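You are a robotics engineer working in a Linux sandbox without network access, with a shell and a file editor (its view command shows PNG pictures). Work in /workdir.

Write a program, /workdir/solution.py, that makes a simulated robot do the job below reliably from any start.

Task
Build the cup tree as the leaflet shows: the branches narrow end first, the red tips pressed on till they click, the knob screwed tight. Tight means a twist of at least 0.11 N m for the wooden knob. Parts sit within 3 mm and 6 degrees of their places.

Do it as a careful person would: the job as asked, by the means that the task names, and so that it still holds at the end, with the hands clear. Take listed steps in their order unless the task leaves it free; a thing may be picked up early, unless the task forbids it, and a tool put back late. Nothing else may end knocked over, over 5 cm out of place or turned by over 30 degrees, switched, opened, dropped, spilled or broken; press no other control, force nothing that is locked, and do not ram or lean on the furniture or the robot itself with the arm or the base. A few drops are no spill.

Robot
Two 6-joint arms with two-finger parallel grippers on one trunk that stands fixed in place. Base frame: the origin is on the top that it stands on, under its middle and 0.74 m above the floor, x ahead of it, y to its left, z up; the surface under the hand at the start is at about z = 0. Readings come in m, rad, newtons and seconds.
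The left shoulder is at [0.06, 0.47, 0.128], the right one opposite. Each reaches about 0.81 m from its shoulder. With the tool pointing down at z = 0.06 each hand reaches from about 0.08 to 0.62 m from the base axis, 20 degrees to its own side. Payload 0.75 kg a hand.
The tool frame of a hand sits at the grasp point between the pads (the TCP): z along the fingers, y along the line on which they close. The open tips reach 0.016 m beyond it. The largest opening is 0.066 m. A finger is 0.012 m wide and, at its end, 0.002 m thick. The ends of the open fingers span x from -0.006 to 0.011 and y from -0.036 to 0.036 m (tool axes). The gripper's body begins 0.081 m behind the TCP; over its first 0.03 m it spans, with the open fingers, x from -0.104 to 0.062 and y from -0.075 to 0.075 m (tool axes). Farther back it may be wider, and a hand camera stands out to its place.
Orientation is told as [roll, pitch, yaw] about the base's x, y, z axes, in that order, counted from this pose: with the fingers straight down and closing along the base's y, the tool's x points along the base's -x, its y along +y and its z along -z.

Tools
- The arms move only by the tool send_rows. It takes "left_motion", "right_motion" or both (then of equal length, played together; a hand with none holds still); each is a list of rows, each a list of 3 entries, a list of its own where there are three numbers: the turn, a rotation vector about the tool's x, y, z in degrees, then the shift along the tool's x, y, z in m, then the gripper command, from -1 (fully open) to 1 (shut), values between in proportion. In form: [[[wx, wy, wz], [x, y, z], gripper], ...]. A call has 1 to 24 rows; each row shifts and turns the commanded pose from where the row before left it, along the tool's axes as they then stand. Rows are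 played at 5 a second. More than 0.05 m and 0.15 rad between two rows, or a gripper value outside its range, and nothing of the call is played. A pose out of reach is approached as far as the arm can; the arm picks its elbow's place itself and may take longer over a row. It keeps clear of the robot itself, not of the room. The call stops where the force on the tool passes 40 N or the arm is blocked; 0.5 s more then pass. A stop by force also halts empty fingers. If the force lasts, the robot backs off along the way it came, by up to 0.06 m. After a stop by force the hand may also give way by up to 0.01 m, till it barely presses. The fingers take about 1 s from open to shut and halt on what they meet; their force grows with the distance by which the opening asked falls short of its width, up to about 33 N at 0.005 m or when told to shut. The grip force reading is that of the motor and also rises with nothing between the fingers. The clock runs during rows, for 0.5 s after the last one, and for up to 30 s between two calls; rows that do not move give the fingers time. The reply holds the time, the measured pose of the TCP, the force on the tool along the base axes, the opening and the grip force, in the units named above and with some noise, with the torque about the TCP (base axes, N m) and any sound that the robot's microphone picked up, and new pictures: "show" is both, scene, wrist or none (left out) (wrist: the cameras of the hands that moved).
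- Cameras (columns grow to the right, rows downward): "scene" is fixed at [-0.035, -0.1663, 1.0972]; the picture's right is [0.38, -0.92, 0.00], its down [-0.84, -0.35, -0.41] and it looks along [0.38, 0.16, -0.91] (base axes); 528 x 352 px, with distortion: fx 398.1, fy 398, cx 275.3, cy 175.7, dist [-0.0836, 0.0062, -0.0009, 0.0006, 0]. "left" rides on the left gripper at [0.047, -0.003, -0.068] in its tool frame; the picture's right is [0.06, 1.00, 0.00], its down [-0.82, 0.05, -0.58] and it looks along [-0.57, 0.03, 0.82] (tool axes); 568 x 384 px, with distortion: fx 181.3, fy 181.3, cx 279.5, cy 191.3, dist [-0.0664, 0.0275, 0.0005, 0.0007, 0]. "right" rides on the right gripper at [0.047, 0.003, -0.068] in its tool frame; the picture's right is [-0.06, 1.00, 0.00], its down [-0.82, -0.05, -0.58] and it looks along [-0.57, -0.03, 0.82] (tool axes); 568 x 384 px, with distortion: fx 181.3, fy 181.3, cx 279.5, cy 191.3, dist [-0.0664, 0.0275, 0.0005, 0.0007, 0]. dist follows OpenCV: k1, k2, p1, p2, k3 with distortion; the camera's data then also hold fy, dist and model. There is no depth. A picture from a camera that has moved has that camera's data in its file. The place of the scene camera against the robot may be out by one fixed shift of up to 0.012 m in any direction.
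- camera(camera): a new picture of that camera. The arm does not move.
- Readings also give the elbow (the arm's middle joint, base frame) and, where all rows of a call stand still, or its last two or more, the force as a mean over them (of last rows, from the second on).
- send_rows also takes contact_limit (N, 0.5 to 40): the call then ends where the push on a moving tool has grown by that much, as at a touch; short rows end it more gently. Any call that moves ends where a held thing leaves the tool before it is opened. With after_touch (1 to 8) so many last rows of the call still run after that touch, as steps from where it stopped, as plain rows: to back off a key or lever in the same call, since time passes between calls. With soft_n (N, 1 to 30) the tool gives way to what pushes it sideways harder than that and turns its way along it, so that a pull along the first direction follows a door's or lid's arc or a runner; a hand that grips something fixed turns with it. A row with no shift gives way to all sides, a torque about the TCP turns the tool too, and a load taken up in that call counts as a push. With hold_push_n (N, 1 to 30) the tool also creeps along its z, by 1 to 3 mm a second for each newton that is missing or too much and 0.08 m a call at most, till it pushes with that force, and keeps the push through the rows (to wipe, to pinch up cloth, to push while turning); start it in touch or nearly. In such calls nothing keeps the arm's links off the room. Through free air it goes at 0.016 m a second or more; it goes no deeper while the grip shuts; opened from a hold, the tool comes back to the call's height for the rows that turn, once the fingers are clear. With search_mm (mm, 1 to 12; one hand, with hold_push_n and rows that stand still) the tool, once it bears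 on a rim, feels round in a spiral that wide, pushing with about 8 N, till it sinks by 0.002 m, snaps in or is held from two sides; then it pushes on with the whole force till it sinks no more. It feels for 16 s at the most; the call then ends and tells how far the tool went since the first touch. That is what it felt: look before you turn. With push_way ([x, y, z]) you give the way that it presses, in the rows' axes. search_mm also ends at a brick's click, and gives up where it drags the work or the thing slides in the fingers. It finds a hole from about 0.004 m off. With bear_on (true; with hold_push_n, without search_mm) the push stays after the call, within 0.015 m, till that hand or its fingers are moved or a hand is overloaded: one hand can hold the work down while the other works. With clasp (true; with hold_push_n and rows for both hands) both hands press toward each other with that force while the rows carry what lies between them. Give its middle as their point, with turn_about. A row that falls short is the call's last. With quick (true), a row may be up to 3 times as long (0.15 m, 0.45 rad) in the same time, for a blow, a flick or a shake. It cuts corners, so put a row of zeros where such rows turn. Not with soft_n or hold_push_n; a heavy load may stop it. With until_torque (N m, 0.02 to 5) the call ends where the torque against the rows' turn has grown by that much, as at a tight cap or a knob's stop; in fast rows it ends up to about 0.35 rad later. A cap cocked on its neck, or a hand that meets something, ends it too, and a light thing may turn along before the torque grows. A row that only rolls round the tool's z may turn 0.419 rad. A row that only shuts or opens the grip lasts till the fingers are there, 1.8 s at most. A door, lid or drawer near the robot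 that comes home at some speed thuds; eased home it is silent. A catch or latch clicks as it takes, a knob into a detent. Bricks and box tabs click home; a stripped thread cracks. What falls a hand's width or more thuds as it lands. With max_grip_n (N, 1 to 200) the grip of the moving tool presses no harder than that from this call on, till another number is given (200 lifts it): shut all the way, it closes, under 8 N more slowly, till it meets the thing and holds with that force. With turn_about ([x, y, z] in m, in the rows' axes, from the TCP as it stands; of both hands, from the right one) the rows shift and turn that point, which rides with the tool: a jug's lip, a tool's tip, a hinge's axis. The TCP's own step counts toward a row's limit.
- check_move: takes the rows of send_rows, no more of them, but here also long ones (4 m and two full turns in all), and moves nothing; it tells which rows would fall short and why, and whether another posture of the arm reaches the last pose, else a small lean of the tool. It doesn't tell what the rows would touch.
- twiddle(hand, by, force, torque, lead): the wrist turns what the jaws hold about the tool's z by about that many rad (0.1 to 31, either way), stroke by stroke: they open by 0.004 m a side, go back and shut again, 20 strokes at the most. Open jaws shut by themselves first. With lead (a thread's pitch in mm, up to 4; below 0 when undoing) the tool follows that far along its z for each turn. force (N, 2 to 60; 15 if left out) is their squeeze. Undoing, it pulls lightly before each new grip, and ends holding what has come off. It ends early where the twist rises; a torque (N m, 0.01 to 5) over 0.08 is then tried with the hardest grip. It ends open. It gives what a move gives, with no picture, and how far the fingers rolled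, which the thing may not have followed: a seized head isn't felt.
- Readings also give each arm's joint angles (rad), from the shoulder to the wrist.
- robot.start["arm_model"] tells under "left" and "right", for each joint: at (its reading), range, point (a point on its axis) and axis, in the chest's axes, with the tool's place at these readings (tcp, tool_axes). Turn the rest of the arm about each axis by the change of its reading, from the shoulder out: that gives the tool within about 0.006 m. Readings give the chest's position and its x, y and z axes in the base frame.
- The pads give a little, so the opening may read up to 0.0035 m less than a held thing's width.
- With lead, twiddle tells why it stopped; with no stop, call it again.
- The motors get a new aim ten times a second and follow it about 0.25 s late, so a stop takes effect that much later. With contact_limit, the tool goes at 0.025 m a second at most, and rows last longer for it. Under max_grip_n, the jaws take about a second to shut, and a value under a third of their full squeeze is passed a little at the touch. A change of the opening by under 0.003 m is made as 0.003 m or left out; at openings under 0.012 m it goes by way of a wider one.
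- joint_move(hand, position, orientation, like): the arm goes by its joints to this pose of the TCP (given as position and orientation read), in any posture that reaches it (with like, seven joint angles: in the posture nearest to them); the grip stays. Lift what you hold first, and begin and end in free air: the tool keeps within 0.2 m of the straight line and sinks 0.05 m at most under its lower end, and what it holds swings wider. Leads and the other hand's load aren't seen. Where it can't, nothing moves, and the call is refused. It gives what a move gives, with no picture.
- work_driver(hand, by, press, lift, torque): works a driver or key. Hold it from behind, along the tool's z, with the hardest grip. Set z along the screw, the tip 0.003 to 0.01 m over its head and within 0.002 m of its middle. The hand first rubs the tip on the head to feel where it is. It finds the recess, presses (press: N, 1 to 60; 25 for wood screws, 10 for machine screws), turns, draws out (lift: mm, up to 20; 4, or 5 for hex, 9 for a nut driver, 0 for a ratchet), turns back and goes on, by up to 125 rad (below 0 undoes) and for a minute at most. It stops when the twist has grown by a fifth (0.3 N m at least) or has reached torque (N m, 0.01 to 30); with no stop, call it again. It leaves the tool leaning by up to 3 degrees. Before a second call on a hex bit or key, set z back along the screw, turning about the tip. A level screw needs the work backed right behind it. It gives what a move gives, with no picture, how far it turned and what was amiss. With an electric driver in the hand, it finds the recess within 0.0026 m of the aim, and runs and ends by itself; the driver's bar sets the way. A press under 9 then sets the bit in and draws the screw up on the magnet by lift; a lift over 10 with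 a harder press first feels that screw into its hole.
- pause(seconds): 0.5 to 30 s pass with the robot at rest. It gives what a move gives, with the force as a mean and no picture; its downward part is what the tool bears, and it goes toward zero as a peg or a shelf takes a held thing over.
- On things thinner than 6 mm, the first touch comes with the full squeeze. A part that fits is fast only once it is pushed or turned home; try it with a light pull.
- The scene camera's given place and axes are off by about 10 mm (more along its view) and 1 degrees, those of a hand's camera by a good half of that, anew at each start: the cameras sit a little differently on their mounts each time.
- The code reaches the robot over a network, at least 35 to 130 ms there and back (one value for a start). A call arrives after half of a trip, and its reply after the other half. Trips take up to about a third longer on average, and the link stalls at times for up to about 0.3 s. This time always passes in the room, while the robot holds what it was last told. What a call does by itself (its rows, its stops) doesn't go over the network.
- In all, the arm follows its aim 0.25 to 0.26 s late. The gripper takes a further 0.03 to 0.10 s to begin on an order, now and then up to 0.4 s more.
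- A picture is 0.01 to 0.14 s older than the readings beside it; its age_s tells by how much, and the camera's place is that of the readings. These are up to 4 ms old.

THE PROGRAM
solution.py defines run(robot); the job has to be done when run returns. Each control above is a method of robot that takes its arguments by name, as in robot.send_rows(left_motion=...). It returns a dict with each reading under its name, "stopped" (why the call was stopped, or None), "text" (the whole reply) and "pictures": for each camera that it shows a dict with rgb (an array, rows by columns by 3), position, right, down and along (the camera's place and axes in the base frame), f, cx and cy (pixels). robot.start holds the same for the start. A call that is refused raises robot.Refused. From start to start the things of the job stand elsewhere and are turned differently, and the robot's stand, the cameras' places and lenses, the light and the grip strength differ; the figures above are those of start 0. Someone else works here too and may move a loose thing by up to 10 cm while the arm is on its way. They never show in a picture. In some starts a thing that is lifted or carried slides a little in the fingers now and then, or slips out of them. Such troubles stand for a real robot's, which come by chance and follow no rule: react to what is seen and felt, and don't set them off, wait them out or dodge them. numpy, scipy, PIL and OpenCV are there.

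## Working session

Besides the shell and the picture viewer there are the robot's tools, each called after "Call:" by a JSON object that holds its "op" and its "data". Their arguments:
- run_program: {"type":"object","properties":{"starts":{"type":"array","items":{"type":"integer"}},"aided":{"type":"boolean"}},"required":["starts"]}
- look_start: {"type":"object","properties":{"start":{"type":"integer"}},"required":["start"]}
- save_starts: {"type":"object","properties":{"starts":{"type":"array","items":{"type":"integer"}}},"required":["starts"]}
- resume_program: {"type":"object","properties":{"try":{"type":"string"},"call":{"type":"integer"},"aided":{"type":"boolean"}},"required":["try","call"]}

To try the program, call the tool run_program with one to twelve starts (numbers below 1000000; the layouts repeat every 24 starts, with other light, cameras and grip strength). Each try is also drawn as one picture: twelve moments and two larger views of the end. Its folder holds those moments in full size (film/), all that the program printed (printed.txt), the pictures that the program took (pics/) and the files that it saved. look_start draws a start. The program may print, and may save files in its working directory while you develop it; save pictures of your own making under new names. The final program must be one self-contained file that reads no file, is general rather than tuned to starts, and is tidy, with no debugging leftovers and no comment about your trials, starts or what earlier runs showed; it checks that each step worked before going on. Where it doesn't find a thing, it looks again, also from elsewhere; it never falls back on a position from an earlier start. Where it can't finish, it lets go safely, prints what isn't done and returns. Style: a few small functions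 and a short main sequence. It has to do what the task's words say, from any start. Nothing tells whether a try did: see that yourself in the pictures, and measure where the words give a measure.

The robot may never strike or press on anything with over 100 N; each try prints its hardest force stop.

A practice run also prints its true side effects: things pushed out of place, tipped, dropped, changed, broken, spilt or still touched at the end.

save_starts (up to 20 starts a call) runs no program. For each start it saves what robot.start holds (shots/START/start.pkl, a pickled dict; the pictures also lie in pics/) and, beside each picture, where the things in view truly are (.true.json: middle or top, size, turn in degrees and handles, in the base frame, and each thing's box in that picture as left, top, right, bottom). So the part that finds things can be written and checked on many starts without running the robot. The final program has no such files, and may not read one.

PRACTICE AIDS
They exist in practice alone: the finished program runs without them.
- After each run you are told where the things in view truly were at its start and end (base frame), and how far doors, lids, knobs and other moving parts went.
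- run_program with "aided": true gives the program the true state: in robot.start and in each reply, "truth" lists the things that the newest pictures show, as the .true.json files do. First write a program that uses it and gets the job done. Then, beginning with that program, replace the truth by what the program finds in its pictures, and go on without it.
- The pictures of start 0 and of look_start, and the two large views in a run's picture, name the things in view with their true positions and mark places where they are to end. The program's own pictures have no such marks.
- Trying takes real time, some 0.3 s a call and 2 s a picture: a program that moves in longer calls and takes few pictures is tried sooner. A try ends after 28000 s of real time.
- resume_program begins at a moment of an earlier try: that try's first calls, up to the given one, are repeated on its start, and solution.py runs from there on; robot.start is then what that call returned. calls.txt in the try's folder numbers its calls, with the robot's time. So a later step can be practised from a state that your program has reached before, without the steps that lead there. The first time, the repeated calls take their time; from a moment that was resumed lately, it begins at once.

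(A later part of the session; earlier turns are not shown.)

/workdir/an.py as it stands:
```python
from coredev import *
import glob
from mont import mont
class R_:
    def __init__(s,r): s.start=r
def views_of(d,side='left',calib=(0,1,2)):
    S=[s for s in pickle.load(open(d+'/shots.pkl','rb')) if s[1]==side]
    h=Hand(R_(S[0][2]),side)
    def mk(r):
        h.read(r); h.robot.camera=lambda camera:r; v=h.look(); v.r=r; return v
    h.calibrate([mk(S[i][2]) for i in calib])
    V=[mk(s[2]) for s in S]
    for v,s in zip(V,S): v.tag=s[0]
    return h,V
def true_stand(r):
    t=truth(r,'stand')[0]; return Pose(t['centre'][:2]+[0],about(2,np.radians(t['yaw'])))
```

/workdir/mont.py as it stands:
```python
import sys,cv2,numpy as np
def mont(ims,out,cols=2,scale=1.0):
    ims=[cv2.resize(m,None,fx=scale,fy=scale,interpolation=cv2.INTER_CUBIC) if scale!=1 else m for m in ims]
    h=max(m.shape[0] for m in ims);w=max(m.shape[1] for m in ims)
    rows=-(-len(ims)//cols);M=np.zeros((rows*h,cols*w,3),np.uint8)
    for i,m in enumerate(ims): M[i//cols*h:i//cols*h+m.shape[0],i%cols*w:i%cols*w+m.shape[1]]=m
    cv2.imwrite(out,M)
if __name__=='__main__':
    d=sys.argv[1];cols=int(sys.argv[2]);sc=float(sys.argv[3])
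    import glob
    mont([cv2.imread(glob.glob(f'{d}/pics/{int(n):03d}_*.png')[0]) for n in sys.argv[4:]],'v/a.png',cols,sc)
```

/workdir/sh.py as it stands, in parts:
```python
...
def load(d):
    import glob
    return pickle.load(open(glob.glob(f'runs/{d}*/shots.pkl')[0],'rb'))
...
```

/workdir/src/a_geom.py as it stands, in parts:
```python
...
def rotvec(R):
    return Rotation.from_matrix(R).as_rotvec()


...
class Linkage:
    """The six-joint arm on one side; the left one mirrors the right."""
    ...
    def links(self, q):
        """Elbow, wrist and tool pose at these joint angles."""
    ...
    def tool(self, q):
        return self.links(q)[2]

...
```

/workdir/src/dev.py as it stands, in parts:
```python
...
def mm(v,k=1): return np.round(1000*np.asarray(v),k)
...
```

```bash
cd /workdir; cat > a2.py <<'EOF'
from an import *
out=pickle.load(open('v/err.pkl','rb')); A=Linkage('left')
def jac(q):
    t=A.tool(q);J=np.zeros((6,6))
    for i in range(6):
        u=A.tool(q+1e-6*np.eye(6)[i]);J[:3,i]=(u.p-t.p)/1e-6;J[3:,i]=rotvec(u.R@t.R.T)/1e-6
    return J
def sk(v): return np.array([[0,-v[2],v[1]],[v[2],0,-v[0]],[-v[1],v[0],0]])
def grav(q):
    g=np.zeros(6)
    for i in range(6):
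        f=lambda q:(lambda e,w,t:0.6*e[2]+0.9*w[2]+0.8*(t.p-0.12*t.z)[2])(*A.links(q))
        g[i]=(f(q+1e-6*np.eye(6)[i])-f(q))/1e-6
    return g
for name in ['world','joints','joints+world','joints+mount','joints+mount+world','joints+mount+world+grav','joints+mount+world+grav+way','world+mount']:
  print(name)
  for d,rows in out.items():
    M=[];y=[];qp=rows[0][0]
    for q,t,T,m,c,s in rows:
        J=jac(q);cols=[];pr=[]
        if 'joints' in name: cols.append(J);pr+=[0.03]*6
        if 'world' in name: cols.append(np.block([[np.eye(3),-sk(t.p-[.25,.15,.1])],[np.zeros((3,3)),np.eye(3)]]));pr+=[0.005]*3+[0.02]*3
        if 'mount' in name: cols.append(np.block([[t.R,np.zeros((3,3))],[np.zeros((3,3)),t.R]]));pr+=[0.002]*3+[0.01]*3
        if 'grav' in name: cols.append(J*grav(q));pr+=[0.05]*6
        if 'way' in name: cols.append(J*np.sign(q-qp));pr+=[0.004]*6
        qp=q
        M.append(np.hstack(cols));y.append(np.r_[T.p-t.p,rotvec(T.R@t.R.T)])
    W=np.tile([1e3,1e3,1e3,200,200,200],len(rows));M=np.vstack(M);y=np.concatenate(y)
    x=np.linalg.solve((M*W[:,None]**2).T@M+np.diag(1/np.array(pr)**2),(M*W[:,None]**2).T@y);r=(y-M@x).reshape(-1,6)
    print('  ',mm(np.sqrt((r[:,:3]**2).mean(0))),np.degrees(np.sqrt((r[:,3:]**2).mean(0))).round(2),mm(x,0) if name in('joints+mount+world','joints+mount+world+grav+way') else '')
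print(np.sqrt(np.diag(rows[0][5])))
EOF
python3 a2.py
```

```text
world
   [2.3 1.8 2. ] [0.59 0.41 0.57] 
   [1.5 0.9 2.9] [0.54 0.56 0.79] 
   [1.7 2.2 4.5] [0.43 0.69 0.48] 
   [0.9 1.6 1.2] [0.39 0.43 0.48] 
joints
   [1.7 1.9 0.7] [0.36 0.2  0.5 ] 
   [1.  1.7 1.3] [0.26 0.32 0.57] 
   [1.4 1.6 1.3] [0.55 0.41 0.25] 
   [1.2 1.5 1. ] [0.38 0.43 0.52] 
joints+world
   [1.1 1.5 0.9] [0.24 0.17 0.49] 
   [0.8 1.2 0.6] [0.15 0.12 0.55] 
   [1.2 1.1 1.1] [0.33 0.27 0.25] 
   [0.8 1.3 0.8] [0.32 0.39 0.48] 
joints+mount
   [1.  0.7 0.7] [0.27 0.21 0.51] 
   [0.8 0.9 1.2] [0.27 0.28 0.57] 
   [0.7 0.7 1. ] [0.3  0.2  0.26] 
   [0.9 0.4 0.9] [0.26 0.3  0.49] 
joints+mount+world
   [0.9 0.6 0.6] [0.19 0.16 0.49] [  6. -14.   2. -33.   9.  14.   1.  -0.  -3.  15.   9.  -5.  -2.  -0.   2.   0.   3.  -2.]
   [0.4 0.6 0.6] [0.14 0.11 0.54] [ 10. -12.   8.   4. -50.  18.  -5.   5.  -1.  17.   5.  10.  -1.  -0.   2.   0.   0.  -2.]
   [0.5 0.5 0.8] [0.23 0.15 0.25] [ -9. -17.  -6.  48. -11.  10.  -2.   3.  -5.  14.  11.   2.  -2.   0.   2.   3.   7.  -1.]
   [0.7 0.6 0.8] [0.24 0.3  0.48] [  4.   3. -14. -11.   6.  22.  -2.  -0.  -3.   1.   3.  10.  -1.  -0.   1.  -6.  -1.  -2.]
joints+mount+world+grav
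   [0.9 0.5 0.7] [0.13 0.13 0.49] 
   [0.4 0.6 0.7] [0.11 0.1  0.54] 
   [0.5 0.5 0.8] [0.19 0.13 0.26] 
   [0.7 0.5 0.8] [0.22 0.29 0.48] 
joints+mount+world+grav+way
   [0.9 0.5 0.6] [0.12 0.13 0.43] [  6. -14.  -7. -32.   9.  13.   0.   1.  -5.  20.  12.  -5.  -2.  -0.   2.   0.   2.  -1.   0.   6. -12.   7. -14.   0.   1.  -1.  -1.   1.  -2.   4.]
   [0.4 0.6 0.7] [0.12 0.11 0.37] [ 10.  -8.   1.   3. -51.  17.  -6.   5.  -1.  18.   6.  10.  -1.  -0.   2.   0.   0.  -2.   0.   4. -11.   5. -15.   0.   0.  -0.  -0.   0.  -1.  -6.]
   [0.5 0.5 0.7] [0.18 0.12 0.24] [ -9.  -6.  -7.  48. -12.   8.  -3.   4.  -6.  17.  14.   4.  -1.   0.   1.   3.   6.  -1.   0.  14.   3. -10.  -8.   0.  -0.  -1.  -3.  -0.  -3.   0.]
   [0.8 0.6 0.8] [0.19 0.3  0.47] [  4.   4. -20. -11.   5.  22.  -3.   1.  -3.   2.   4.  10.  -1.  -0.   1.  -7.  -1.  -2.   0.   2.  -8.   7. -24.   0.  -0.  -1.  -1.   1.  -2.   1.]
world+mount
   [1.7 0.7 2.3] [0.4  0.33 0.54] 
   [1.1 0.9 2.9] [0.43 0.47 0.81] 
   [1.4 1.2 4.3] [0.38 0.52 0.47] 
   [0.7 0.5 1.3] [0.29 0.31 0.49] 
[0.00043817 0.0006978  0.00073511 0.00253527 0.00170966 0.00543592]
```

```bash
cd /workdir && cat mk.sh && wc -l src/*.py && cat src/a_geom.py
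```

```text
#!/bin/bash
# mk.sh [experiment file]: build solution.py
cd /workdir; cat src/[a-z]_*.py > core.py; cat core.py src/dev.py > coredev.py
if [ -n "$1" ]; then cat coredev.py $1 > solution.py; else cp core.py solution.py; fi
python3 -m py_compile solution.py
  141 src/a_geom.py
  205 src/b_vision.py
   56 src/c_parts.py
  112 src/d_hand.py
   37 src/dev.py
  551 total
"""Build the cup tree: four branches, four red tips, then the wooden knob."""
import itertools

import cv2
import numpy as np
from scipy.spatial.transform import Rotation

X, Y, Z = np.eye(3)
RNG = np.random.default_rng(0)


class Trouble(Exception):
    """A step did not go as planned."""


# ------------------------------------------------------------------ geometry

def unit(v):
    v = np.asarray(v, float)
    return v / np.maximum(np.linalg.norm(v, axis=-1, keepdims=True), 1e-12)


def norm(v):
    return float(np.linalg.norm(v))


def turn(w):
    return Rotation.from_rotvec(w).as_matrix()


def rotvec(R):
    return Rotation.from_matrix(R).as_rotvec()


def about(axis, angle):
    """Rotation about the x (0), y (1) or z (2) axis."""
    i, j = (axis + 1) % 3, (axis + 2) % 3
    R = np.eye(3)
    R[i, i] = R[j, j] = np.cos(angle)
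    R[j, i] = np.sin(angle)
    R[i, j] = -R[j, i]
    return R


def swing(a, b):
    """The least rotation that takes direction a to direction b."""
    c = np.cross(a, b)
    return turn(unit(c) * np.arctan2(norm(c), a @ b))


def wrap(angle, period=2 * np.pi):
    return (angle + period / 2) % period - period / 2


def heading(angle):
    return np.array([np.cos(angle), np.sin(angle), 0.0])


class Pose:
    """A rigid placement; a @ b chains two, a @ points carries points."""

    def __init__(self, p=(0, 0, 0), R=np.eye(3)):
        self.p, self.R = np.array(p, float), np.array(R, float)

    def __matmul__(self, other):
        if isinstance(other, Pose):
            return Pose(self.R @ other.p + self.p, self.R @ other.R)
        return np.asarray(other, float) @ self.R.T + self.p

    def __add__(self, shift):
        return Pose(self.p + shift, self.R)

    @property
    def inv(self):
        return Pose(-self.p @ self.R, self.R.T)

    @property
    def z(self):
        return self.R[:, 2]

    def turned(self, R, pivot):
        return Pose(pivot + R @ (self.p - pivot), R @ self.R)

    def towards(self, other, share):
        w = rotvec(self.R.T @ other.R)
        return Pose(self.p + share * (other.p - self.p), self.R @ turn(share * w))

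    def gap(self, other):
        return norm(other.p - self.p), norm(rotvec(self.R.T @ other.R))


# ---------------------------------------------------------------- kinematics

UPPER_ARM, UPPER_BEND, FOREARM, WRIST_TO_TCP = 0.3059, 0.196, 0.3, 0.1997
JOINT_LOW = np.array([-3.05, -1.81, 0.035, -3.05, -1.83, -3.05])
JOINT_HIGH = np.array([3.05, 1.22, 3.10, 3.05, 2.199, 3.05])
FLANGE = about(1, np.pi / 2)
FINGERS_DOWN = np.diag([-1.0, 1.0, -1.0])


class Linkage:
    """The six-joint arm on one side; the left one mirrors the right."""

    def __init__(self, side):
        self.mirror = -1 if side == "left" else 1
        self.shoulder = np.array([0.06, -0.47 * self.mirror, 0.128])

    def links(self, q):
        """Elbow, wrist and tool pose at these joint angles."""
        waist = about(2, self.mirror * q[0])
        elbow = self.shoulder + UPPER_ARM * (waist @ about(1, q[1] + UPPER_BEND))[:, 2]
        fore = waist @ about(1, q[1] + q[2] - np.pi / 2)
        wrist = elbow + FOREARM * fore[:, 0]
        R = fore @ about(0, self.mirror * q[3]) @ about(1, q[4]) @ about(0, self.mirror * q[5]) @ FLANGE
        return elbow, wrist, Pose(wrist + WRIST_TO_TCP * R[:, 2], R)

    def tool(self, q):
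        return self.links(q)[2]

    def joints(self, pose):
        """Joint angles for a tool pose, or None beyond the arm's length."""
        w = pose.p - WRIST_TO_TCP * pose.z - self.shoulder
        out, span = np.hypot(w[0], w[1]), norm(w)
        if not 0.05 < span < UPPER_ARM + FOREARM - 1e-4:
            return None
        waist = np.arctan2(w[1], w[0])
        up = np.arctan2(out, w[2]) - np.arccos((UPPER_ARM ** 2 + span ** 2 - FOREARM ** 2) / (2 * UPPER_ARM * span))
        fore = np.arctan2(UPPER_ARM * np.cos(up) - w[2], out - UPPER_ARM * np.sin(up))
        M = (about(2, waist) @ about(1, fore)).T @ pose.R @ FLANGE.T
        return np.array([self.mirror * waist, up - UPPER_BEND, fore + np.pi / 2 - up + UPPER_BEND,
                         self.mirror * np.arctan2(M[1, 0], -M[2, 0]), np.arccos(np.clip(M[0, 0], -1, 1)),
                         self.mirror * np.arctan2(M[0, 1], M[0, 2])])

    def ease(self, q):
        """How far (about rad) a posture is from limits and singular postures."""
        if q is None:
            return -1.0
        _, wrist, _ = self.links(q)
        off_waist = norm((wrist - self.shoulder)[:2])
        return min((q - JOINT_LOW).min(), (JOINT_HIGH - q).min(), q[2] - 0.38, q[4] - 0.25,
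                   2.5 - abs(q[3]), 5 * (off_waist - 0.1))
```

```bash
cd /workdir && cat src/b_vision.py src/c_parts.py
```

```text
# ------------------------------------------------- pictures and edge fitting

class View:
    """A picture with its camera's pose; `blind` marks pixels to leave out."""

    def __init__(self, picture, pose):
        self.rgb = cv2.GaussianBlur(picture["rgb"].astype(np.float32), (0, 0), 0.5)
        self.pose = pose
        self.focus = np.array([picture["f"], picture.get("fy", picture["f"])])
        self.centre = np.array([picture["cx"], picture["cy"]])
        self.lens = np.array(picture.get("dist", np.zeros(5)), float)
        self.blind = np.zeros(self.rgb.shape[:2], np.uint8)

    def seen_from(self, frame):
        """The same view with its camera's pose told in another frame."""
        other = object.__new__(View)
        other.__dict__.update(self.__dict__, pose=frame.inv @ self.pose)
        return other

    def _pixel(self, xy):
        k1, k2, p1, p2, k3 = self.lens[:5]
        x, y = xy[..., 0], xy[..., 1]
        r2 = np.minimum(x * x + y * y, 6.0)
        scale = 1 + r2 * (k1 + r2 * (k2 + r2 * k3))
        bent = np.stack([x * scale + 2 * p1 * x * y + p2 * (r2 + 2 * x * x),
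                         y * scale + 2 * p2 * x * y + p1 * (r2 + 2 * y * y)], -1)
        return bent * self.focus + self.centre

    def project(self, points):
        c = (np.asarray(points) - self.pose.p) @ self.pose.R
        return self._pixel(c[..., :2] / np.maximum(c[..., 2:], 1e-3))

    def ray(self, uv):
        xy = (np.asarray(uv, float) - self.centre) / self.focus
        for _ in range(20):
            xy = xy + 0.7 * (uv - self._pixel(xy)) / self.focus
        return unit(np.concatenate([xy, np.ones_like(xy[..., :1])], -1) @ self.pose.R.T)

    def at_height(self, uv, z):
        ray = self.ray(uv)
        return self.pose.p + ray * (z - self.pose.p[2]) / np.minimum(ray[..., 2:], -1e-3)

    def shows(self, uv):
        rows, columns = self.blind.shape
        u, v = np.round(np.clip(uv, -9, 9999)).astype(int).T
        inside = (u > 1) & (v > 1) & (u < columns - 2) & (v < rows - 2)
        return (inside & (self.blind[v * inside, u * inside] == 0)).T


def sample(image, uv):
    uv = uv.astype(np.float32)
    return cv2.remap(image, uv[..., 0], uv[..., 1], cv2.INTER_LINEAR, borderMode=cv2.BORDER_REPLICATE)


class Rod:
    """A solid cylinder from `start` to `end`. Its sides and the listed rings
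    (place along it from 0 to 1, radius, shade) show as edges. A shade of +1 says
    that the outside is the brighter, 0 that it may be either."""

    def __init__(self, start, end, radius, shade=0, rings=(), step=0.003):
        self.start, self.end = np.array(start, float), np.array(end, float)
        self.radius, self.shade, self.rings, self.step = radius, shade, rings, step
        self.length, self.axis = norm(self.end - self.start), unit(self.end - self.start)

    def placed(self, pose):
        return Rod(pose @ self.start, pose @ self.end, self.radius, self.shade, self.rings, self.step)

    def edges(self, eye):
        """Rows of point, tangent, outward direction and shade, as seen from `eye`."""
        away = eye - self.start - self.axis * ((eye - self.start) @ self.axis)
        u = unit(away + 1e-9 * np.cross(self.axis, [0.6, 0.7, 0.2]))
        v = np.cross(self.axis, u)
        c = min(self.radius / max(norm(away), 1e-9), 1.0)
        n = int(self.length / self.step) if c < 1 else 0
        along = self.start + np.outer((np.arange(n) + 0.5) / max(n, 1), self.end - self.start)
        rows = [np.c_[along + self.radius * out, np.tile(np.r_[self.axis, out, self.shade], (n, 1))]
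                for out in (c * u + s * np.sqrt(1 - c * c) * v for s in (1, -1))]
        for place, radius, shade in self.rings:
            n = int(np.clip(2800 * radius, 16, 90))
            t = np.arange(n)[:, None] * 2 * np.pi / n
            out = np.cos(t) * u + np.sin(t) * v
            middle = self.start + place * (self.end - self.start)
            rows.append(np.c_[middle + radius * out, np.cross(self.axis, out), out, np.full(n, shade)])
        return np.vstack(rows)

    def hides(self, points, eye, swell=-0.0003):
        w, d = points - self.start, eye - points
        wa, da = w @ self.axis, d @ self.axis + 1e-12
        wp, dp = w - np.outer(wa, self.axis), d - np.outer(da, self.axis)
        a, b = (dp * dp).sum(1) + 1e-12, (wp * dp).sum(1)
        disc = b * b - a * ((wp * wp).sum(1) - (self.radius + swell) ** 2)
        root = np.sqrt(np.maximum(disc, 0))
        t0, t1 = (-swell - wa) / da, (self.length + swell - wa) / da
        enter = np.maximum(np.maximum((-b - root) / a, np.minimum(t0, t1)), 0)
        leave = np.minimum(np.minimum((-b + root) / a, np.maximum(t0, t1)), 1)
        return (disc > 0) & (leave > enter)


class Line:
    """A straight edge that hides nothing."""

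    def __init__(self, start, end, outward, count, shade=1):
        t = np.linspace(0.08, 0.95, count)[:, None]
        self.rows = np.c_[start + t * (end - start), np.tile(np.r_[unit(end - start), outward, shade], (count, 1))]

    def edges(self, eye):
        return self.rows

    def hides(self, points, eye):
        return np.zeros(len(points), bool)


def outline(view, shape, pose, blockers=()):
    """The shape's visible edge points: place, pixel, outward normal in the picture, shade."""
    eye = pose.inv @ view.pose.p
    rows = np.vstack([part.edges(eye) for part in shape])
    rows = rows[~np.any([part.hides(rows[:, :3], eye) for part in shape], 0)]
    points = pose @ rows[:, :3]
    uv = view.project(points)
    keep = view.shows(uv)
    for rod in blockers:
        keep &= ~rod.hides(points, view.pose.p, swell=0.0015)
    rows, points, uv = rows[keep], points[keep], uv[keep]
    normal = unit(view.project(points + 1e-4 * rows[:, 3:6] @ pose.R.T) - uv)[:, ::-1] * [1, -1]
    outward = view.project(points + 1e-4 * rows[:, 6:9] @ pose.R.T) - uv
    normal *= np.where((outward * normal).sum(1) < 0, -1, 1)[:, None]
    return points, uv, normal, rows[:, 9]


def contrast(view, uv, normal, shade, reach):
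    """Edge strength (0 to 1) at half-pixel steps across each edge point."""
    across = np.arange(-reach - 1, reach + 1.01, 0.5)[None, :, None] * normal[:, None]
    tangent = normal[:, ::-1] * [-1, 1]
    line = sum(sample(view.rgb, (uv + s * tangent)[:, None] + across) for s in (-1, 0, 1)) / 3
    step = line[:, 4:] - line[:, :-4]
    level = cv2.blur(line.mean(2), (13, 1))[:, 2:-2] + 12
    strength = np.linalg.norm(step, axis=2) / level
    strength *= np.where(shade[:, None] * step.mean(2) < 0, 0.3, 1)
    return strength / (strength + 0.25)


def freedom(shifts=(), turns=()):
    """The motions a fit may use, each given as one standard deviation."""
    return np.array([np.r_[s, 0, 0, 0] for s in shifts] + [np.r_[0, 0, 0, t] for t in turns]).T


class Fit:
    """Moves a guessed pose until the edges of a shape lie on edges of pictures.
    `sights` lists (view, shape, blockers); `free` comes from freedom()."""

    def __init__(self, sights, guess, pivot, free, search=(12, 5)):
        self.sights, self.guess, self.pivot, self.free = sights, guess, np.array(pivot, float), free
        self.x = np.zeros(free.shape[1])
        self.match, self.count = 0.0, 0
        for k, reach in enumerate(search):
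            self._search(reach, reach / search[0])
        for blur in (1.8, 1.3, 1.0, 0.8, 0.7):
            self._refine(blur)
        self.pose = self._pose(self.x)

    def _pose(self, x):
        twist = self.free @ x
        return self.guess.turned(turn(twist[3:]), self.pivot) + twist[:3]

    def _measure(self, reach):
        pose = self._pose(self.x)
        pivot = self.pivot + (self.free @ self.x)[:3]
        slopes, strengths = [np.zeros((0, len(self.x)))], [np.zeros((0, 4 * reach + 1))]
        for view, shape, blockers in self.sights:
            points, uv, normal, shade = outline(view, shape, pose, blockers)
            if len(points):
                moves = [t[:3] + np.cross(t[3:], points - pivot) for t in self.free.T]
                slopes.append(np.stack([((view.project(points + 0.01 * m) - uv) * normal).sum(1) * 100 for m in moves], 1))
                strengths.append(contrast(view, uv, normal, shade, reach))
        return np.vstack(slopes), np.vstack(strengths)

    def _search(self, reach, width):
        slope, strength = self._measure(reach)
        if len(slope) < 8:
            return
        strength = cv2.GaussianBlur(strength, (0, 0), sigmaX=reach / 5, sigmaY=0.01)
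        strength[:, [0, -1]] = strength.mean(1, keepdims=True)
        tries = np.vstack([0 * self.x, RNG.normal(size=(500 * len(self.x), len(self.x))) * 1.2 * width])
        for _ in range(5):
            at = np.clip(np.round(2 * (tries @ slope.T + reach)).astype(int), 0, 4 * reach)
            score = 2 * strength[np.arange(len(slope)), at].sum(1) - 0.5 * ((tries + self.x) ** 2).sum(1)
            best = tries[np.argsort(-score)[:30]]
            mix = RNG.normal(size=(600, len(best))) / np.sqrt(len(best))
            tries = np.vstack([best, best[RNG.integers(10, size=600)] + 0.7 * mix @ (best - best.mean(0))])
        self.x = self.x + best[0]

    def _refine(self, blur):
        slope, strength = self._measure(4)
        before, here, after = strength[:, :-2], strength[:, 1:-1], strength[:, 2:]
        peak = (here >= before) & (here > after)
        at = np.arange(-3.5, 3.6, 0.5) + peak * 0.25 * (before - after) / np.minimum(before - 2 * here + after, -1e-9)
        weight = peak * here ** 2 * np.exp(-0.5 * (at / blur) ** 2)
        total = weight.sum(1)
        offset, trust = (weight * at).sum(1) / (total + 1e-9), total / (total + 0.08)
        normal = slope.T @ (slope * trust[:, None]) + np.eye(len(self.x))
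        self.x = self.x + np.linalg.solve(normal, slope.T @ (trust * offset) - self.x)
        self.spread = self.free @ np.linalg.inv(normal) @ self.free.T
        self.count, self.match = len(trust), trust.sum() / max(len(trust), 1)


# ----------------------------------------------------------------- the parts

BASE_RADIUS, POST_TOP, STUD_TOP = 0.065, 0.2, 0.211
BRANCH_LENGTH, BRANCH_RADIUS, NARROW_LENGTH, NARROW_RADIUS = 0.09, 0.00635, 0.022, 0.005
SLANT = np.radians(44.5)


def socket(k):
    """The mouth of socket k in the stand's frame: z points out of it, x up towards the post."""
    R = about(2, k * np.pi / 2) @ about(1, SLANT) @ about(2, np.pi)
    return Pose(0.0315 * heading(k * np.pi / 2) + (0.1559 if k % 2 else 0.1008) * Z, R)


SOCKETS = [socket(k) for k in range(4)]
STAND = [Rod(0 * Z, 0.0065 * Z, BASE_RADIUS, rings=[(0, BASE_RADIUS, 1), (1, BASE_RADIUS, 0)], step=1),
         Rod(0.0065 * Z, 0.0195 * Z, 0.015, rings=[(1, 0.015, 0)], step=0.006),
         Rod(0.02 * Z, POST_TOP * Z, 0.0109, rings=[(1, 0.0109, 0)], step=0.004),
         Rod(POST_TOP * Z, STUD_TOP * Z, 0.0035, rings=[(1, 0.0035, 0)])]
STAND += [Rod(z * Z, (z + 0.0292) * Z, 0.013, 1, [(0, 0.013, 0), (1, 0.013, 0)]) for z in (0.0556, 0.1114)]
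STAND += [Rod(s.p - 0.04 * s.z, s.p, 0.0084, 1, [(1, 0.0084, 0), (1, 0.0052, 1)], 0.002) for s in SOCKETS]

# A branch's frame sits at its narrow end, with z towards the wide one.
BRANCH = [Rod(0 * Z, NARROW_LENGTH * Z, NARROW_RADIUS, rings=[(0, NARROW_RADIUS, 0)], step=0.002),
          Rod((NARROW_LENGTH + 0.004) * Z, BRANCH_LENGTH * Z, BRANCH_RADIUS,
              rings=[(1, BRANCH_RADIUS, 0), (1, BRANCH_RADIUS - 0.001, 1)])]

# Per finger: corners of its tip (camera side first), then a point far back on the edge from each.
FINGER_POINTS = {-1: np.array([[8.9, 0.55, 17.7], [-0.75, -0.05, 16.2], [15.2, 15.6, -15], [-19.9, 5.3, -35]]) / 1000,
                 1: np.array([[9.15, 0.5, 17.35], [-0.55, -0.15, 15.95], [15.95, 13.8, -15], [-18.6, 4.9, -35]]) / 1000}
PAD = np.array([0.0035, 0, 0.006])


def finger_points(side, opening):
    return (FINGER_POINTS[side] + Y * opening / 2) * [1, side, 1]


def finger_shape(opening):
    lines = []
    for side in (-1, 1):
        near, far, near_back, far_back = finger_points(side, opening)
        lines += [Line(near, near_back, X + side * Y, 16), Line(near, far, Z - side * Y, 6),
                  Line(far, far_back, -X - side * Y, 16)]
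    return lines


def blank_fingers(view, tool, opening):
    """Mark the pixels that the fingers cover."""
    rows, columns = view.blind.shape
    for side, border in ((-1, 0), (1, columns)):
        near, far, near_back, far_back = view.project(tool @ finger_points(side, opening))
        low = far + (far_back - far) * (rows - far[1]) / max(far_back[1] - far[1], 1)
        corners = [near, far, low, (border, rows), (border, near_back[1] - 12), near_back]
        cv2.fillPoly(view.blind, [np.round(corners).astype(np.int32)], 1)
    view.blind = cv2.dilate(view.blind, np.ones((5, 5), np.uint8))
```

```bash
cd /workdir && cat src/d_hand.py src/dev.py; ls; ls ex runs
```

```text
# ------------------------------------------------------------------ the hand

FULL_OPENING = 0.066
JOINT_PLAY = np.array([3.0, 9.0, 7.5, 4.0, 3.0, 3.5]) / 1000


def picture_pose(picture):
    axes = np.c_[picture["right"], picture["down"], picture["along"]]
    return Pose(picture["position"], Rotation.from_matrix(axes).as_matrix())


class Hand:
    """One arm: its readings, the pose it was last told, and its camera."""

    def __init__(self, robot, side):
        self.robot, self.side, self.arm = robot, side, Linkage(side)
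        self.read(robot.start)
        self.aim, self.grip = self.pose, 1 - 2 * min(self.opening / FULL_OPENING, 1)
        self.slack = np.zeros(6)
        self.mount = Pose()

    def read(self, reply):
        self.reply = reply
        R = Rotation.from_euler("xyz", reply[self.side + "_orientation"]).as_matrix() @ FINGERS_DOWN
        self.pose = Pose(reply[self.side + "_position"], R)
        self.q = np.delete(reply[self.side + "_joint angles"], 2)
        self.force = np.array(reply[self.side + "_force"])
        self.opening = reply[self.side + "_grip_width"]
        return reply

    def play(self, poses, **options):
        """Send one row for each pose. False if the arm stopped or fell short."""
        for first in range(0, len(poses), 24):
            rows, before, told = [], self.q, self.arm.joints(self.aim)
            for pose in poses[first:first + 24]:
                step = self.aim.inv @ pose
                rows.append([np.degrees(rotvec(step.R)).tolist(), step.p.tolist(), float(self.grip)])
                self.aim = pose
            reply = self.read(self.robot.send_rows(**{self.side + "_motion": rows}, **options))
            if reply["stopped"] or "out of reach" in reply["text"]:
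                self.aim, self.slack = self.pose, np.zeros(6)
                return False
            self._track_slack(before, told)
        return True

    def _track_slack(self, before, told):
        """Follow where in its friction band (-1 to 1) each joint's command lies."""
        now = self.arm.joints(self.aim)
        if told is not None and now is not None:
            self.slack = np.clip(self.slack + (now - told - (self.q - before)) / JOINT_PLAY, -1, 1)
            self.slack = np.where(abs(self.q - before) > 0.004, np.sign(self.q - before), self.slack)

    def line(self, goal, step=0.03):
        """Poses on the straight way from the commanded pose to the goal."""
        shift, angle = self.aim.gap(goal)
        n = max(1, int(np.ceil(max(shift / step, angle / 0.12))))
        return [self.aim.towards(goal, (k + 1) / n) for k in range(n)]

    def arc(self, q0, q1):
        """Poses along a straight line in joint space."""
        for n in itertools.count(1):
            poses = [self.arm.tool(q0 + (q1 - q0) * k / n) for k in range(n + 1)]
            gaps = np.array([a.gap(b) for a, b in zip(poses, poses[1:])])
            if (gaps.max(0) < [0.04, 0.135]).all():
                return poses[1:]

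    def steer(self, goal, step=0.015, **options):
        """Move the measured pose to the goal, allowing for the joints' friction."""
        wanted, told, now = (self.arm.joints(p) for p in (goal, self.aim, self.pose))
        if wanted is None or told is None or now is None or abs(wanted - now).max() > 0.8:
            return self.play(self.line(goal, step), **options)
        error = wanted - now
        way = np.where(abs(error) > 0.0011, np.sign(error), 0)
        change = abs(way) * (error + 0.8 * JOINT_PLAY * (way - self.slack))
        return self.play(self.line(self.arm.tool(told + change), step), **options)

    def settle(self, goal, point=PAD, within=0.0008, tries=6):
        """Steer until a point that rides with the tool is where the goal puts it."""
        for _ in range(tries):
            if norm(self.pose @ point - goal @ point) < within:
                break
            if not self.steer(goal):
                raise Trouble("the %s hand was stopped" % self.side)

    def set_opening(self, width, **options):
        self.grip = float(np.clip(1 - 2 * width / FULL_OPENING, -1, 1))
        self.play([self.aim], **options)

    def _view(self, picture):
        return View(picture, self.pose @ self.mount @ self.pose.inv @ picture_pose(picture))

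    def look(self):
        view = self._view(self.robot.camera(camera=self.side)["pictures"][self.side])
        view.tool, view.opening = self.pose, self.opening
        blank_fingers(view, self.pose, self.opening)
        return view

    def calibrate(self, views):
        """Find the camera's true place on the hand from the fingers in its pictures."""
        sights = []
        for view in views:
            local = view.seen_from(view.tool)
            local.blind = 0 * view.blind
            sights.append((local, finger_shape(view.opening), ()))
        camera = sights[0][0].pose
        free = freedom((camera.R * [0.0035, 0.0035, 0.007]).T, 0.006 * np.eye(3))
        fit = Fit(sights, Pose(), camera.p, free, search=(45, 18, 7))
        if fit.match > 0.55:
            self.mount = fit.pose.inv @ self.mount
        return fit


# ---- dev only
import pickle
np.set_printoptions(suppress=True, linewidth=200)
SH=[]
def mm(v,k=1): return np.round(1000*np.asarray(v),k)
def deg(v): return np.round(np.degrees(v),1)
def truth(r,name): return [t for t in r.get('truth',[]) if name in t['name']]
def notes(r): return [l for l in r['text'].split('\n') if not any(l.startswith(a) for a in('time','left_','right_','chest','left joints','right joints','stops so far'))]
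class Spy:
    def __init__(s,robot): s.r=robot; s.start=robot.start; s.Refused=robot.Refused; s.last=robot.start; s.n=0; s.tag=''; s.truth=robot.start.get('truth',[]); s.moves=[]
    def __getattr__(s,name):
        def call(**k):
            r=getattr(s.r,name)(**k); s.n+=1
            if name=='camera':
                s.truth=r.get('truth',[]); SH.append((f'{s.tag}#{s.n}',k['camera'],{**{a:b for a,b in s.last.items() if a!='pictures'},**r}))
            elif name!='check_move':
                s.last=r; t=notes(r)
                if t: print('   NOTE',s.n,name,[x[:230] for x in t])
            return r
        return call
def save(extra=None):
    pickle.dump(SH,open('shots.pkl','wb')); pickle.dump(extra,open('log.pkl','wb'))
def frame(z,xhint):
    z=unit(z); y=unit(np.cross(z,xhint)); return np.c_[np.cross(y,z),y,z]
def sph(az,tilt): az,tilt=np.radians([az,tilt]); return np.array([np.sin(tilt)*np.cos(az),np.sin(tilt)*np.sin(az),np.cos(tilt)])
def viewpose(target,az,tilt,dist,row=150):
    v=-sph(az,tilt); R=frame(v,sph(az,tilt+90))@about(1,np.arctan2(0.57,0.82)+np.arctan((row-191)/181.))
    return Pose(np.asarray(target)-v*dist-R@[0.047,0,-0.068],R)
def jump(h,goal): return h.play(h.arc(h.arm.joints(h.aim),h.arm.joints(goal)))
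def draw(view,shape,pose,blockers=(),box=(190,0,190,260),sc=3,img=None):
    x,y,w,h=box
    if img is None:
        img=cv2.resize(view.rgb[y:y+h,x:x+w,::-1],None,fx=sc,fy=sc,interpolation=cv2.INTER_CUBIC); img=(255*(np.clip(img,0,255)/255.)**0.7).astype(np.uint8)
    for q in (outline(view,shape,pose,blockers)[1]-[x,y]+.5)*sc-.5: cv2.circle(img,tuple(int(round(a)) for a in q),1,(0,0,255),-1)
    return img
__pycache__
a1.py
a2.py
an.py
core.py
coredev.py
ex
explore_lib.txt
fing.py
fing2.py
fit0.py
fit1.py
fit2.py
kin.py
mk.sh
mont.py
pics
runs
sh.py
shots
solution.py
src
start0
v
vis.py
ex:
e1.py

runs:
002_start1
004_start0
005_start0
006_start0
007_start0
008_start0
008_start1
008_start2
008_start3
```

View /workdir/start0/pics/000_scene.png

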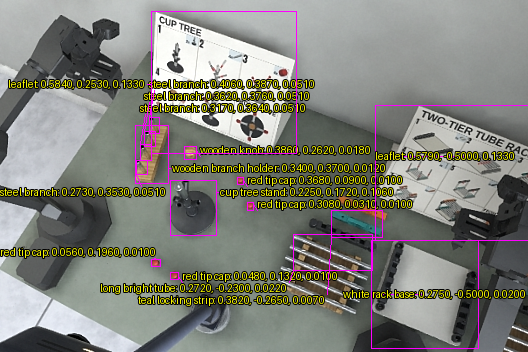

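```bash
cd /workdir && cat ex/e1.py an.py sh.py; cat shots/0/pics/*scene*.true.json | head -c 3500; ls shots/0/pics
```

```text
def run(robot):
    robot=Spy(robot); L=Hand(robot,'left'); log=[]
    st=truth(robot.start,'stand')[0]; c=np.array(st['centre'][:2]+[0]); rng=np.random.default_rng(1)
    views=[]; n=0
    while n<16:
        g=viewpose(c+[0,0,0.11],rng.uniform(0,360),rng.uniform(0,55),rng.uniform(0.21,0.27),120)
        g=g.turned(turn(g.z*rng.normal()*0.25),g.p)
        q=L.arm.joints(g)
        if L.arm.ease(q)<0.08 or g.p[2]<0.235: continue
        path=L.arc(L.arm.joints(L.aim),q)
        if min(p.p[2] for p in path)<0.235 or max(p.p[0] for p in path)>0.47 or min(norm(p.p[:2]-0.15*p.z[:2]) for p in path)<0.16: continue
        L.play(path); n+=1
        errs=[]
        if n%2:
            for k in range(5):
                errs.append(round(norm(L.pose.p-g.p)*1000,1)); log.append((L.arm.joints(g),L.arm.joints(L.aim),L.arm.joints(L.pose),L.slack.copy(),k)); L.steer(g)
            print(errs,round(norm(L.pose.p-g.p)*1000,1))
        views.append(L.look())
    f=L.calibrate(views[:3]); print(mm(L.mount.p),f.match)
    save(log)
from coredev import *
import glob
from mont import mont
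class R_:
    def __init__(s,r): s.start=r
def views_of(d,side='left',calib=(0,1,2)):
    S=[s for s in pickle.load(open(d+'/shots.pkl','rb')) if s[1]==side]
    h=Hand(R_(S[0][2]),side)
    def mk(r):
        h.read(r); h.robot.camera=lambda camera:r; v=h.look(); v.r=r; return v
    h.calibrate([mk(S[i][2]) for i in calib])
    V=[mk(s[2]) for s in S]
    for v,s in zip(V,S): v.tag=s[0]
    return h,V
def true_stand(r):
    t=truth(r,'stand')[0]; return Pose(t['centre'][:2]+[0],about(2,np.radians(t['yaw'])))
import pickle,sys,cv2,numpy as np
from mont import mont
def load(d):
    import glob
    return pickle.load(open(glob.glob(f'runs/{d}*/shots.pkl')[0],'rb'))
if __name__=='__main__':
    S=load(sys.argv[1]);cols=int(sys.argv[2]);sc=float(sys.argv[3]);x,y,w,h=map(int,sys.argv[4].split(','))
    idx=[int(a) for a in sys.argv[5:]] or range(len(S))
    ims=[]
    for i in idx:
        tag,cam,r=S[i];m=np.ascontiguousarray(r['pictures'][cam]['rgb'][y:y+h,x:x+w,::-1])
        m=cv2.resize(m,None,fx=sc,fy=sc,interpolation=cv2.INTER_CUBIC)
        cv2.putText(m,f'{i} {tag}',(2,12),0,0.45,(0,255,255),1);ims.append(m)
    mont(ims,'v/a.png',cols)
{"time_s": 0.0, "things": [{"name": "cup tree stand", "centre": [0.225, 0.172, 0.106], "size": [0.13, 0.13, 0.211], "yaw": 104.0, "tilt": 0, "foot_top_z": [0.0, 0.211], "box": [170, 180, 216, 235]}, {"name": "steel branch", "centre": [0.273, 0.353, 0.051], "size": [0.013, 0.013, 0.09], "yaw": -75.0, "tilt": 0, "foot_top_z": [0.006, 0.096], "box": [136, 160, 147, 174]}, {"name": "steel branch", "centre": [0.317, 0.364, 0.051], "size": [0.013, 0.013, 0.09], "yaw": -75.0, "tilt": 0, "foot_top_z": [0.006, 0.096], "box": [140, 144, 151, 160]}, {"name": "steel branch", "centre": [0.362, 0.376, 0.051], "size": [0.013, 0.013, 0.09], "yaw": -75.0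, "tilt": 0, "foot_top_z": [0.006, 0.096], "box": [144, 131, 155, 146]}, {"name": "steel branch", "centre": [0.406, 0.387, 0.051], "size": [0.013, 0.013, 0.09], "yaw": -75.0, "tilt": 0, "foot_top_z": [0.006, 0.096], "box": [149, 117, 159, 133]}, {"name": "red tip cap", "centre": [0.368, 0.09, 0.01], "size": [0.018, 0.018, 0.019], "yaw": -108.0, "tilt": 0, "foot_top_z": [0.0, 0.019], "box": [237, 177, 243, 184]}, {"name": "red tip cap", "centre": [0.308, 0.031, 0.01], "size": [0.018, 0.018, 0.019], "yaw": 145.0, "tilt": 0, "foot_top_z": [0.0, 0.019], "box": [247, 202, 253, 210]}, {"name": "red tip cap", "centre": [0.056, 0.196, 0.01], "size": [0.018, 0.018, 0.019], "yaw": -175.0, "tilt": 0, "foot_top_z": [0.0, 0.019], "box": [151, 259, 160, 266]}, {"name": "red tip cap", "centre": [0.048, 0.132, 0.01], "size": [0.018, 0.018, 0.019], "yaw": -134.0, "tilt": 0, "foot_top_z": [0.0, 0.019], "box": [170, 272, 178, 279]}, {"name": "wooden knob", "centre": [0.386, 0.262, 0.018], "size": [0.034, 0.034, 0.035], "yaw": 137.0, "tilt": 0, "foot_top_z": [0.0, 0.035], "box": [184, 146, 196, 159]}, {"name": "wooden branch holder", "centre": [0.34, 0.37, 0.012], "size": [0.182, 0.048, 0.024], "yaw": 15.0, "tilt": 0, "foot_top_z": [0.0, 0.024], "box": [135, 125, 168, 183]}, {"name": "white rack base", "centre": [0.275, -0.5, 0.02], "size": [0.244, 0.208, 0.04], "yaw": -90.0, "tilt": 0, "foot_top_z": [0.0, 0.04], "box": [371, 240, 478, 348]}, {"name": "leaflet", "centre": [0.584, 0.253, 0.133], "size": [0.42, 0.193, 0.265], "yaw": -90.0, "tilt": 0, "foot_top_z": [0.0, 0.265], "box": [151, 11, 296, 153]}, {"name": "leaflet", "centre": [0.579, -0.5, 0.133], "size": [0.42, 0.193, 0.265], "yaw": -90.0, "tilt": 0, "foot_top_z": [0.0, 0.265], "box": [375, 105, 557, 240]}, {"name": "long bright tube",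 "centre": [0.272, -0.23, 0.022], "size": [0.22, 0.012, 0.012], "yaw": -90.0, "tilt": 0, "foot_top_z": [0.016, 0.028], "box": [293, 234, 372, 270]}, {"name": "teal locking strip", "centre": [0.382, -0.265, 0.007], "size": [0.02, 0.144, 0.014], "yaw": 0.0, "tilt": 0, "foot_top_z": [0.0, 0.014], "box": [331, 210, 382, 237]}]}000_left.json
000_left.png
000_left.true.json
000_right.json
000_right.png
000_right.true.json
000_scene.json
000_scene.png
000_scene.true.json
```

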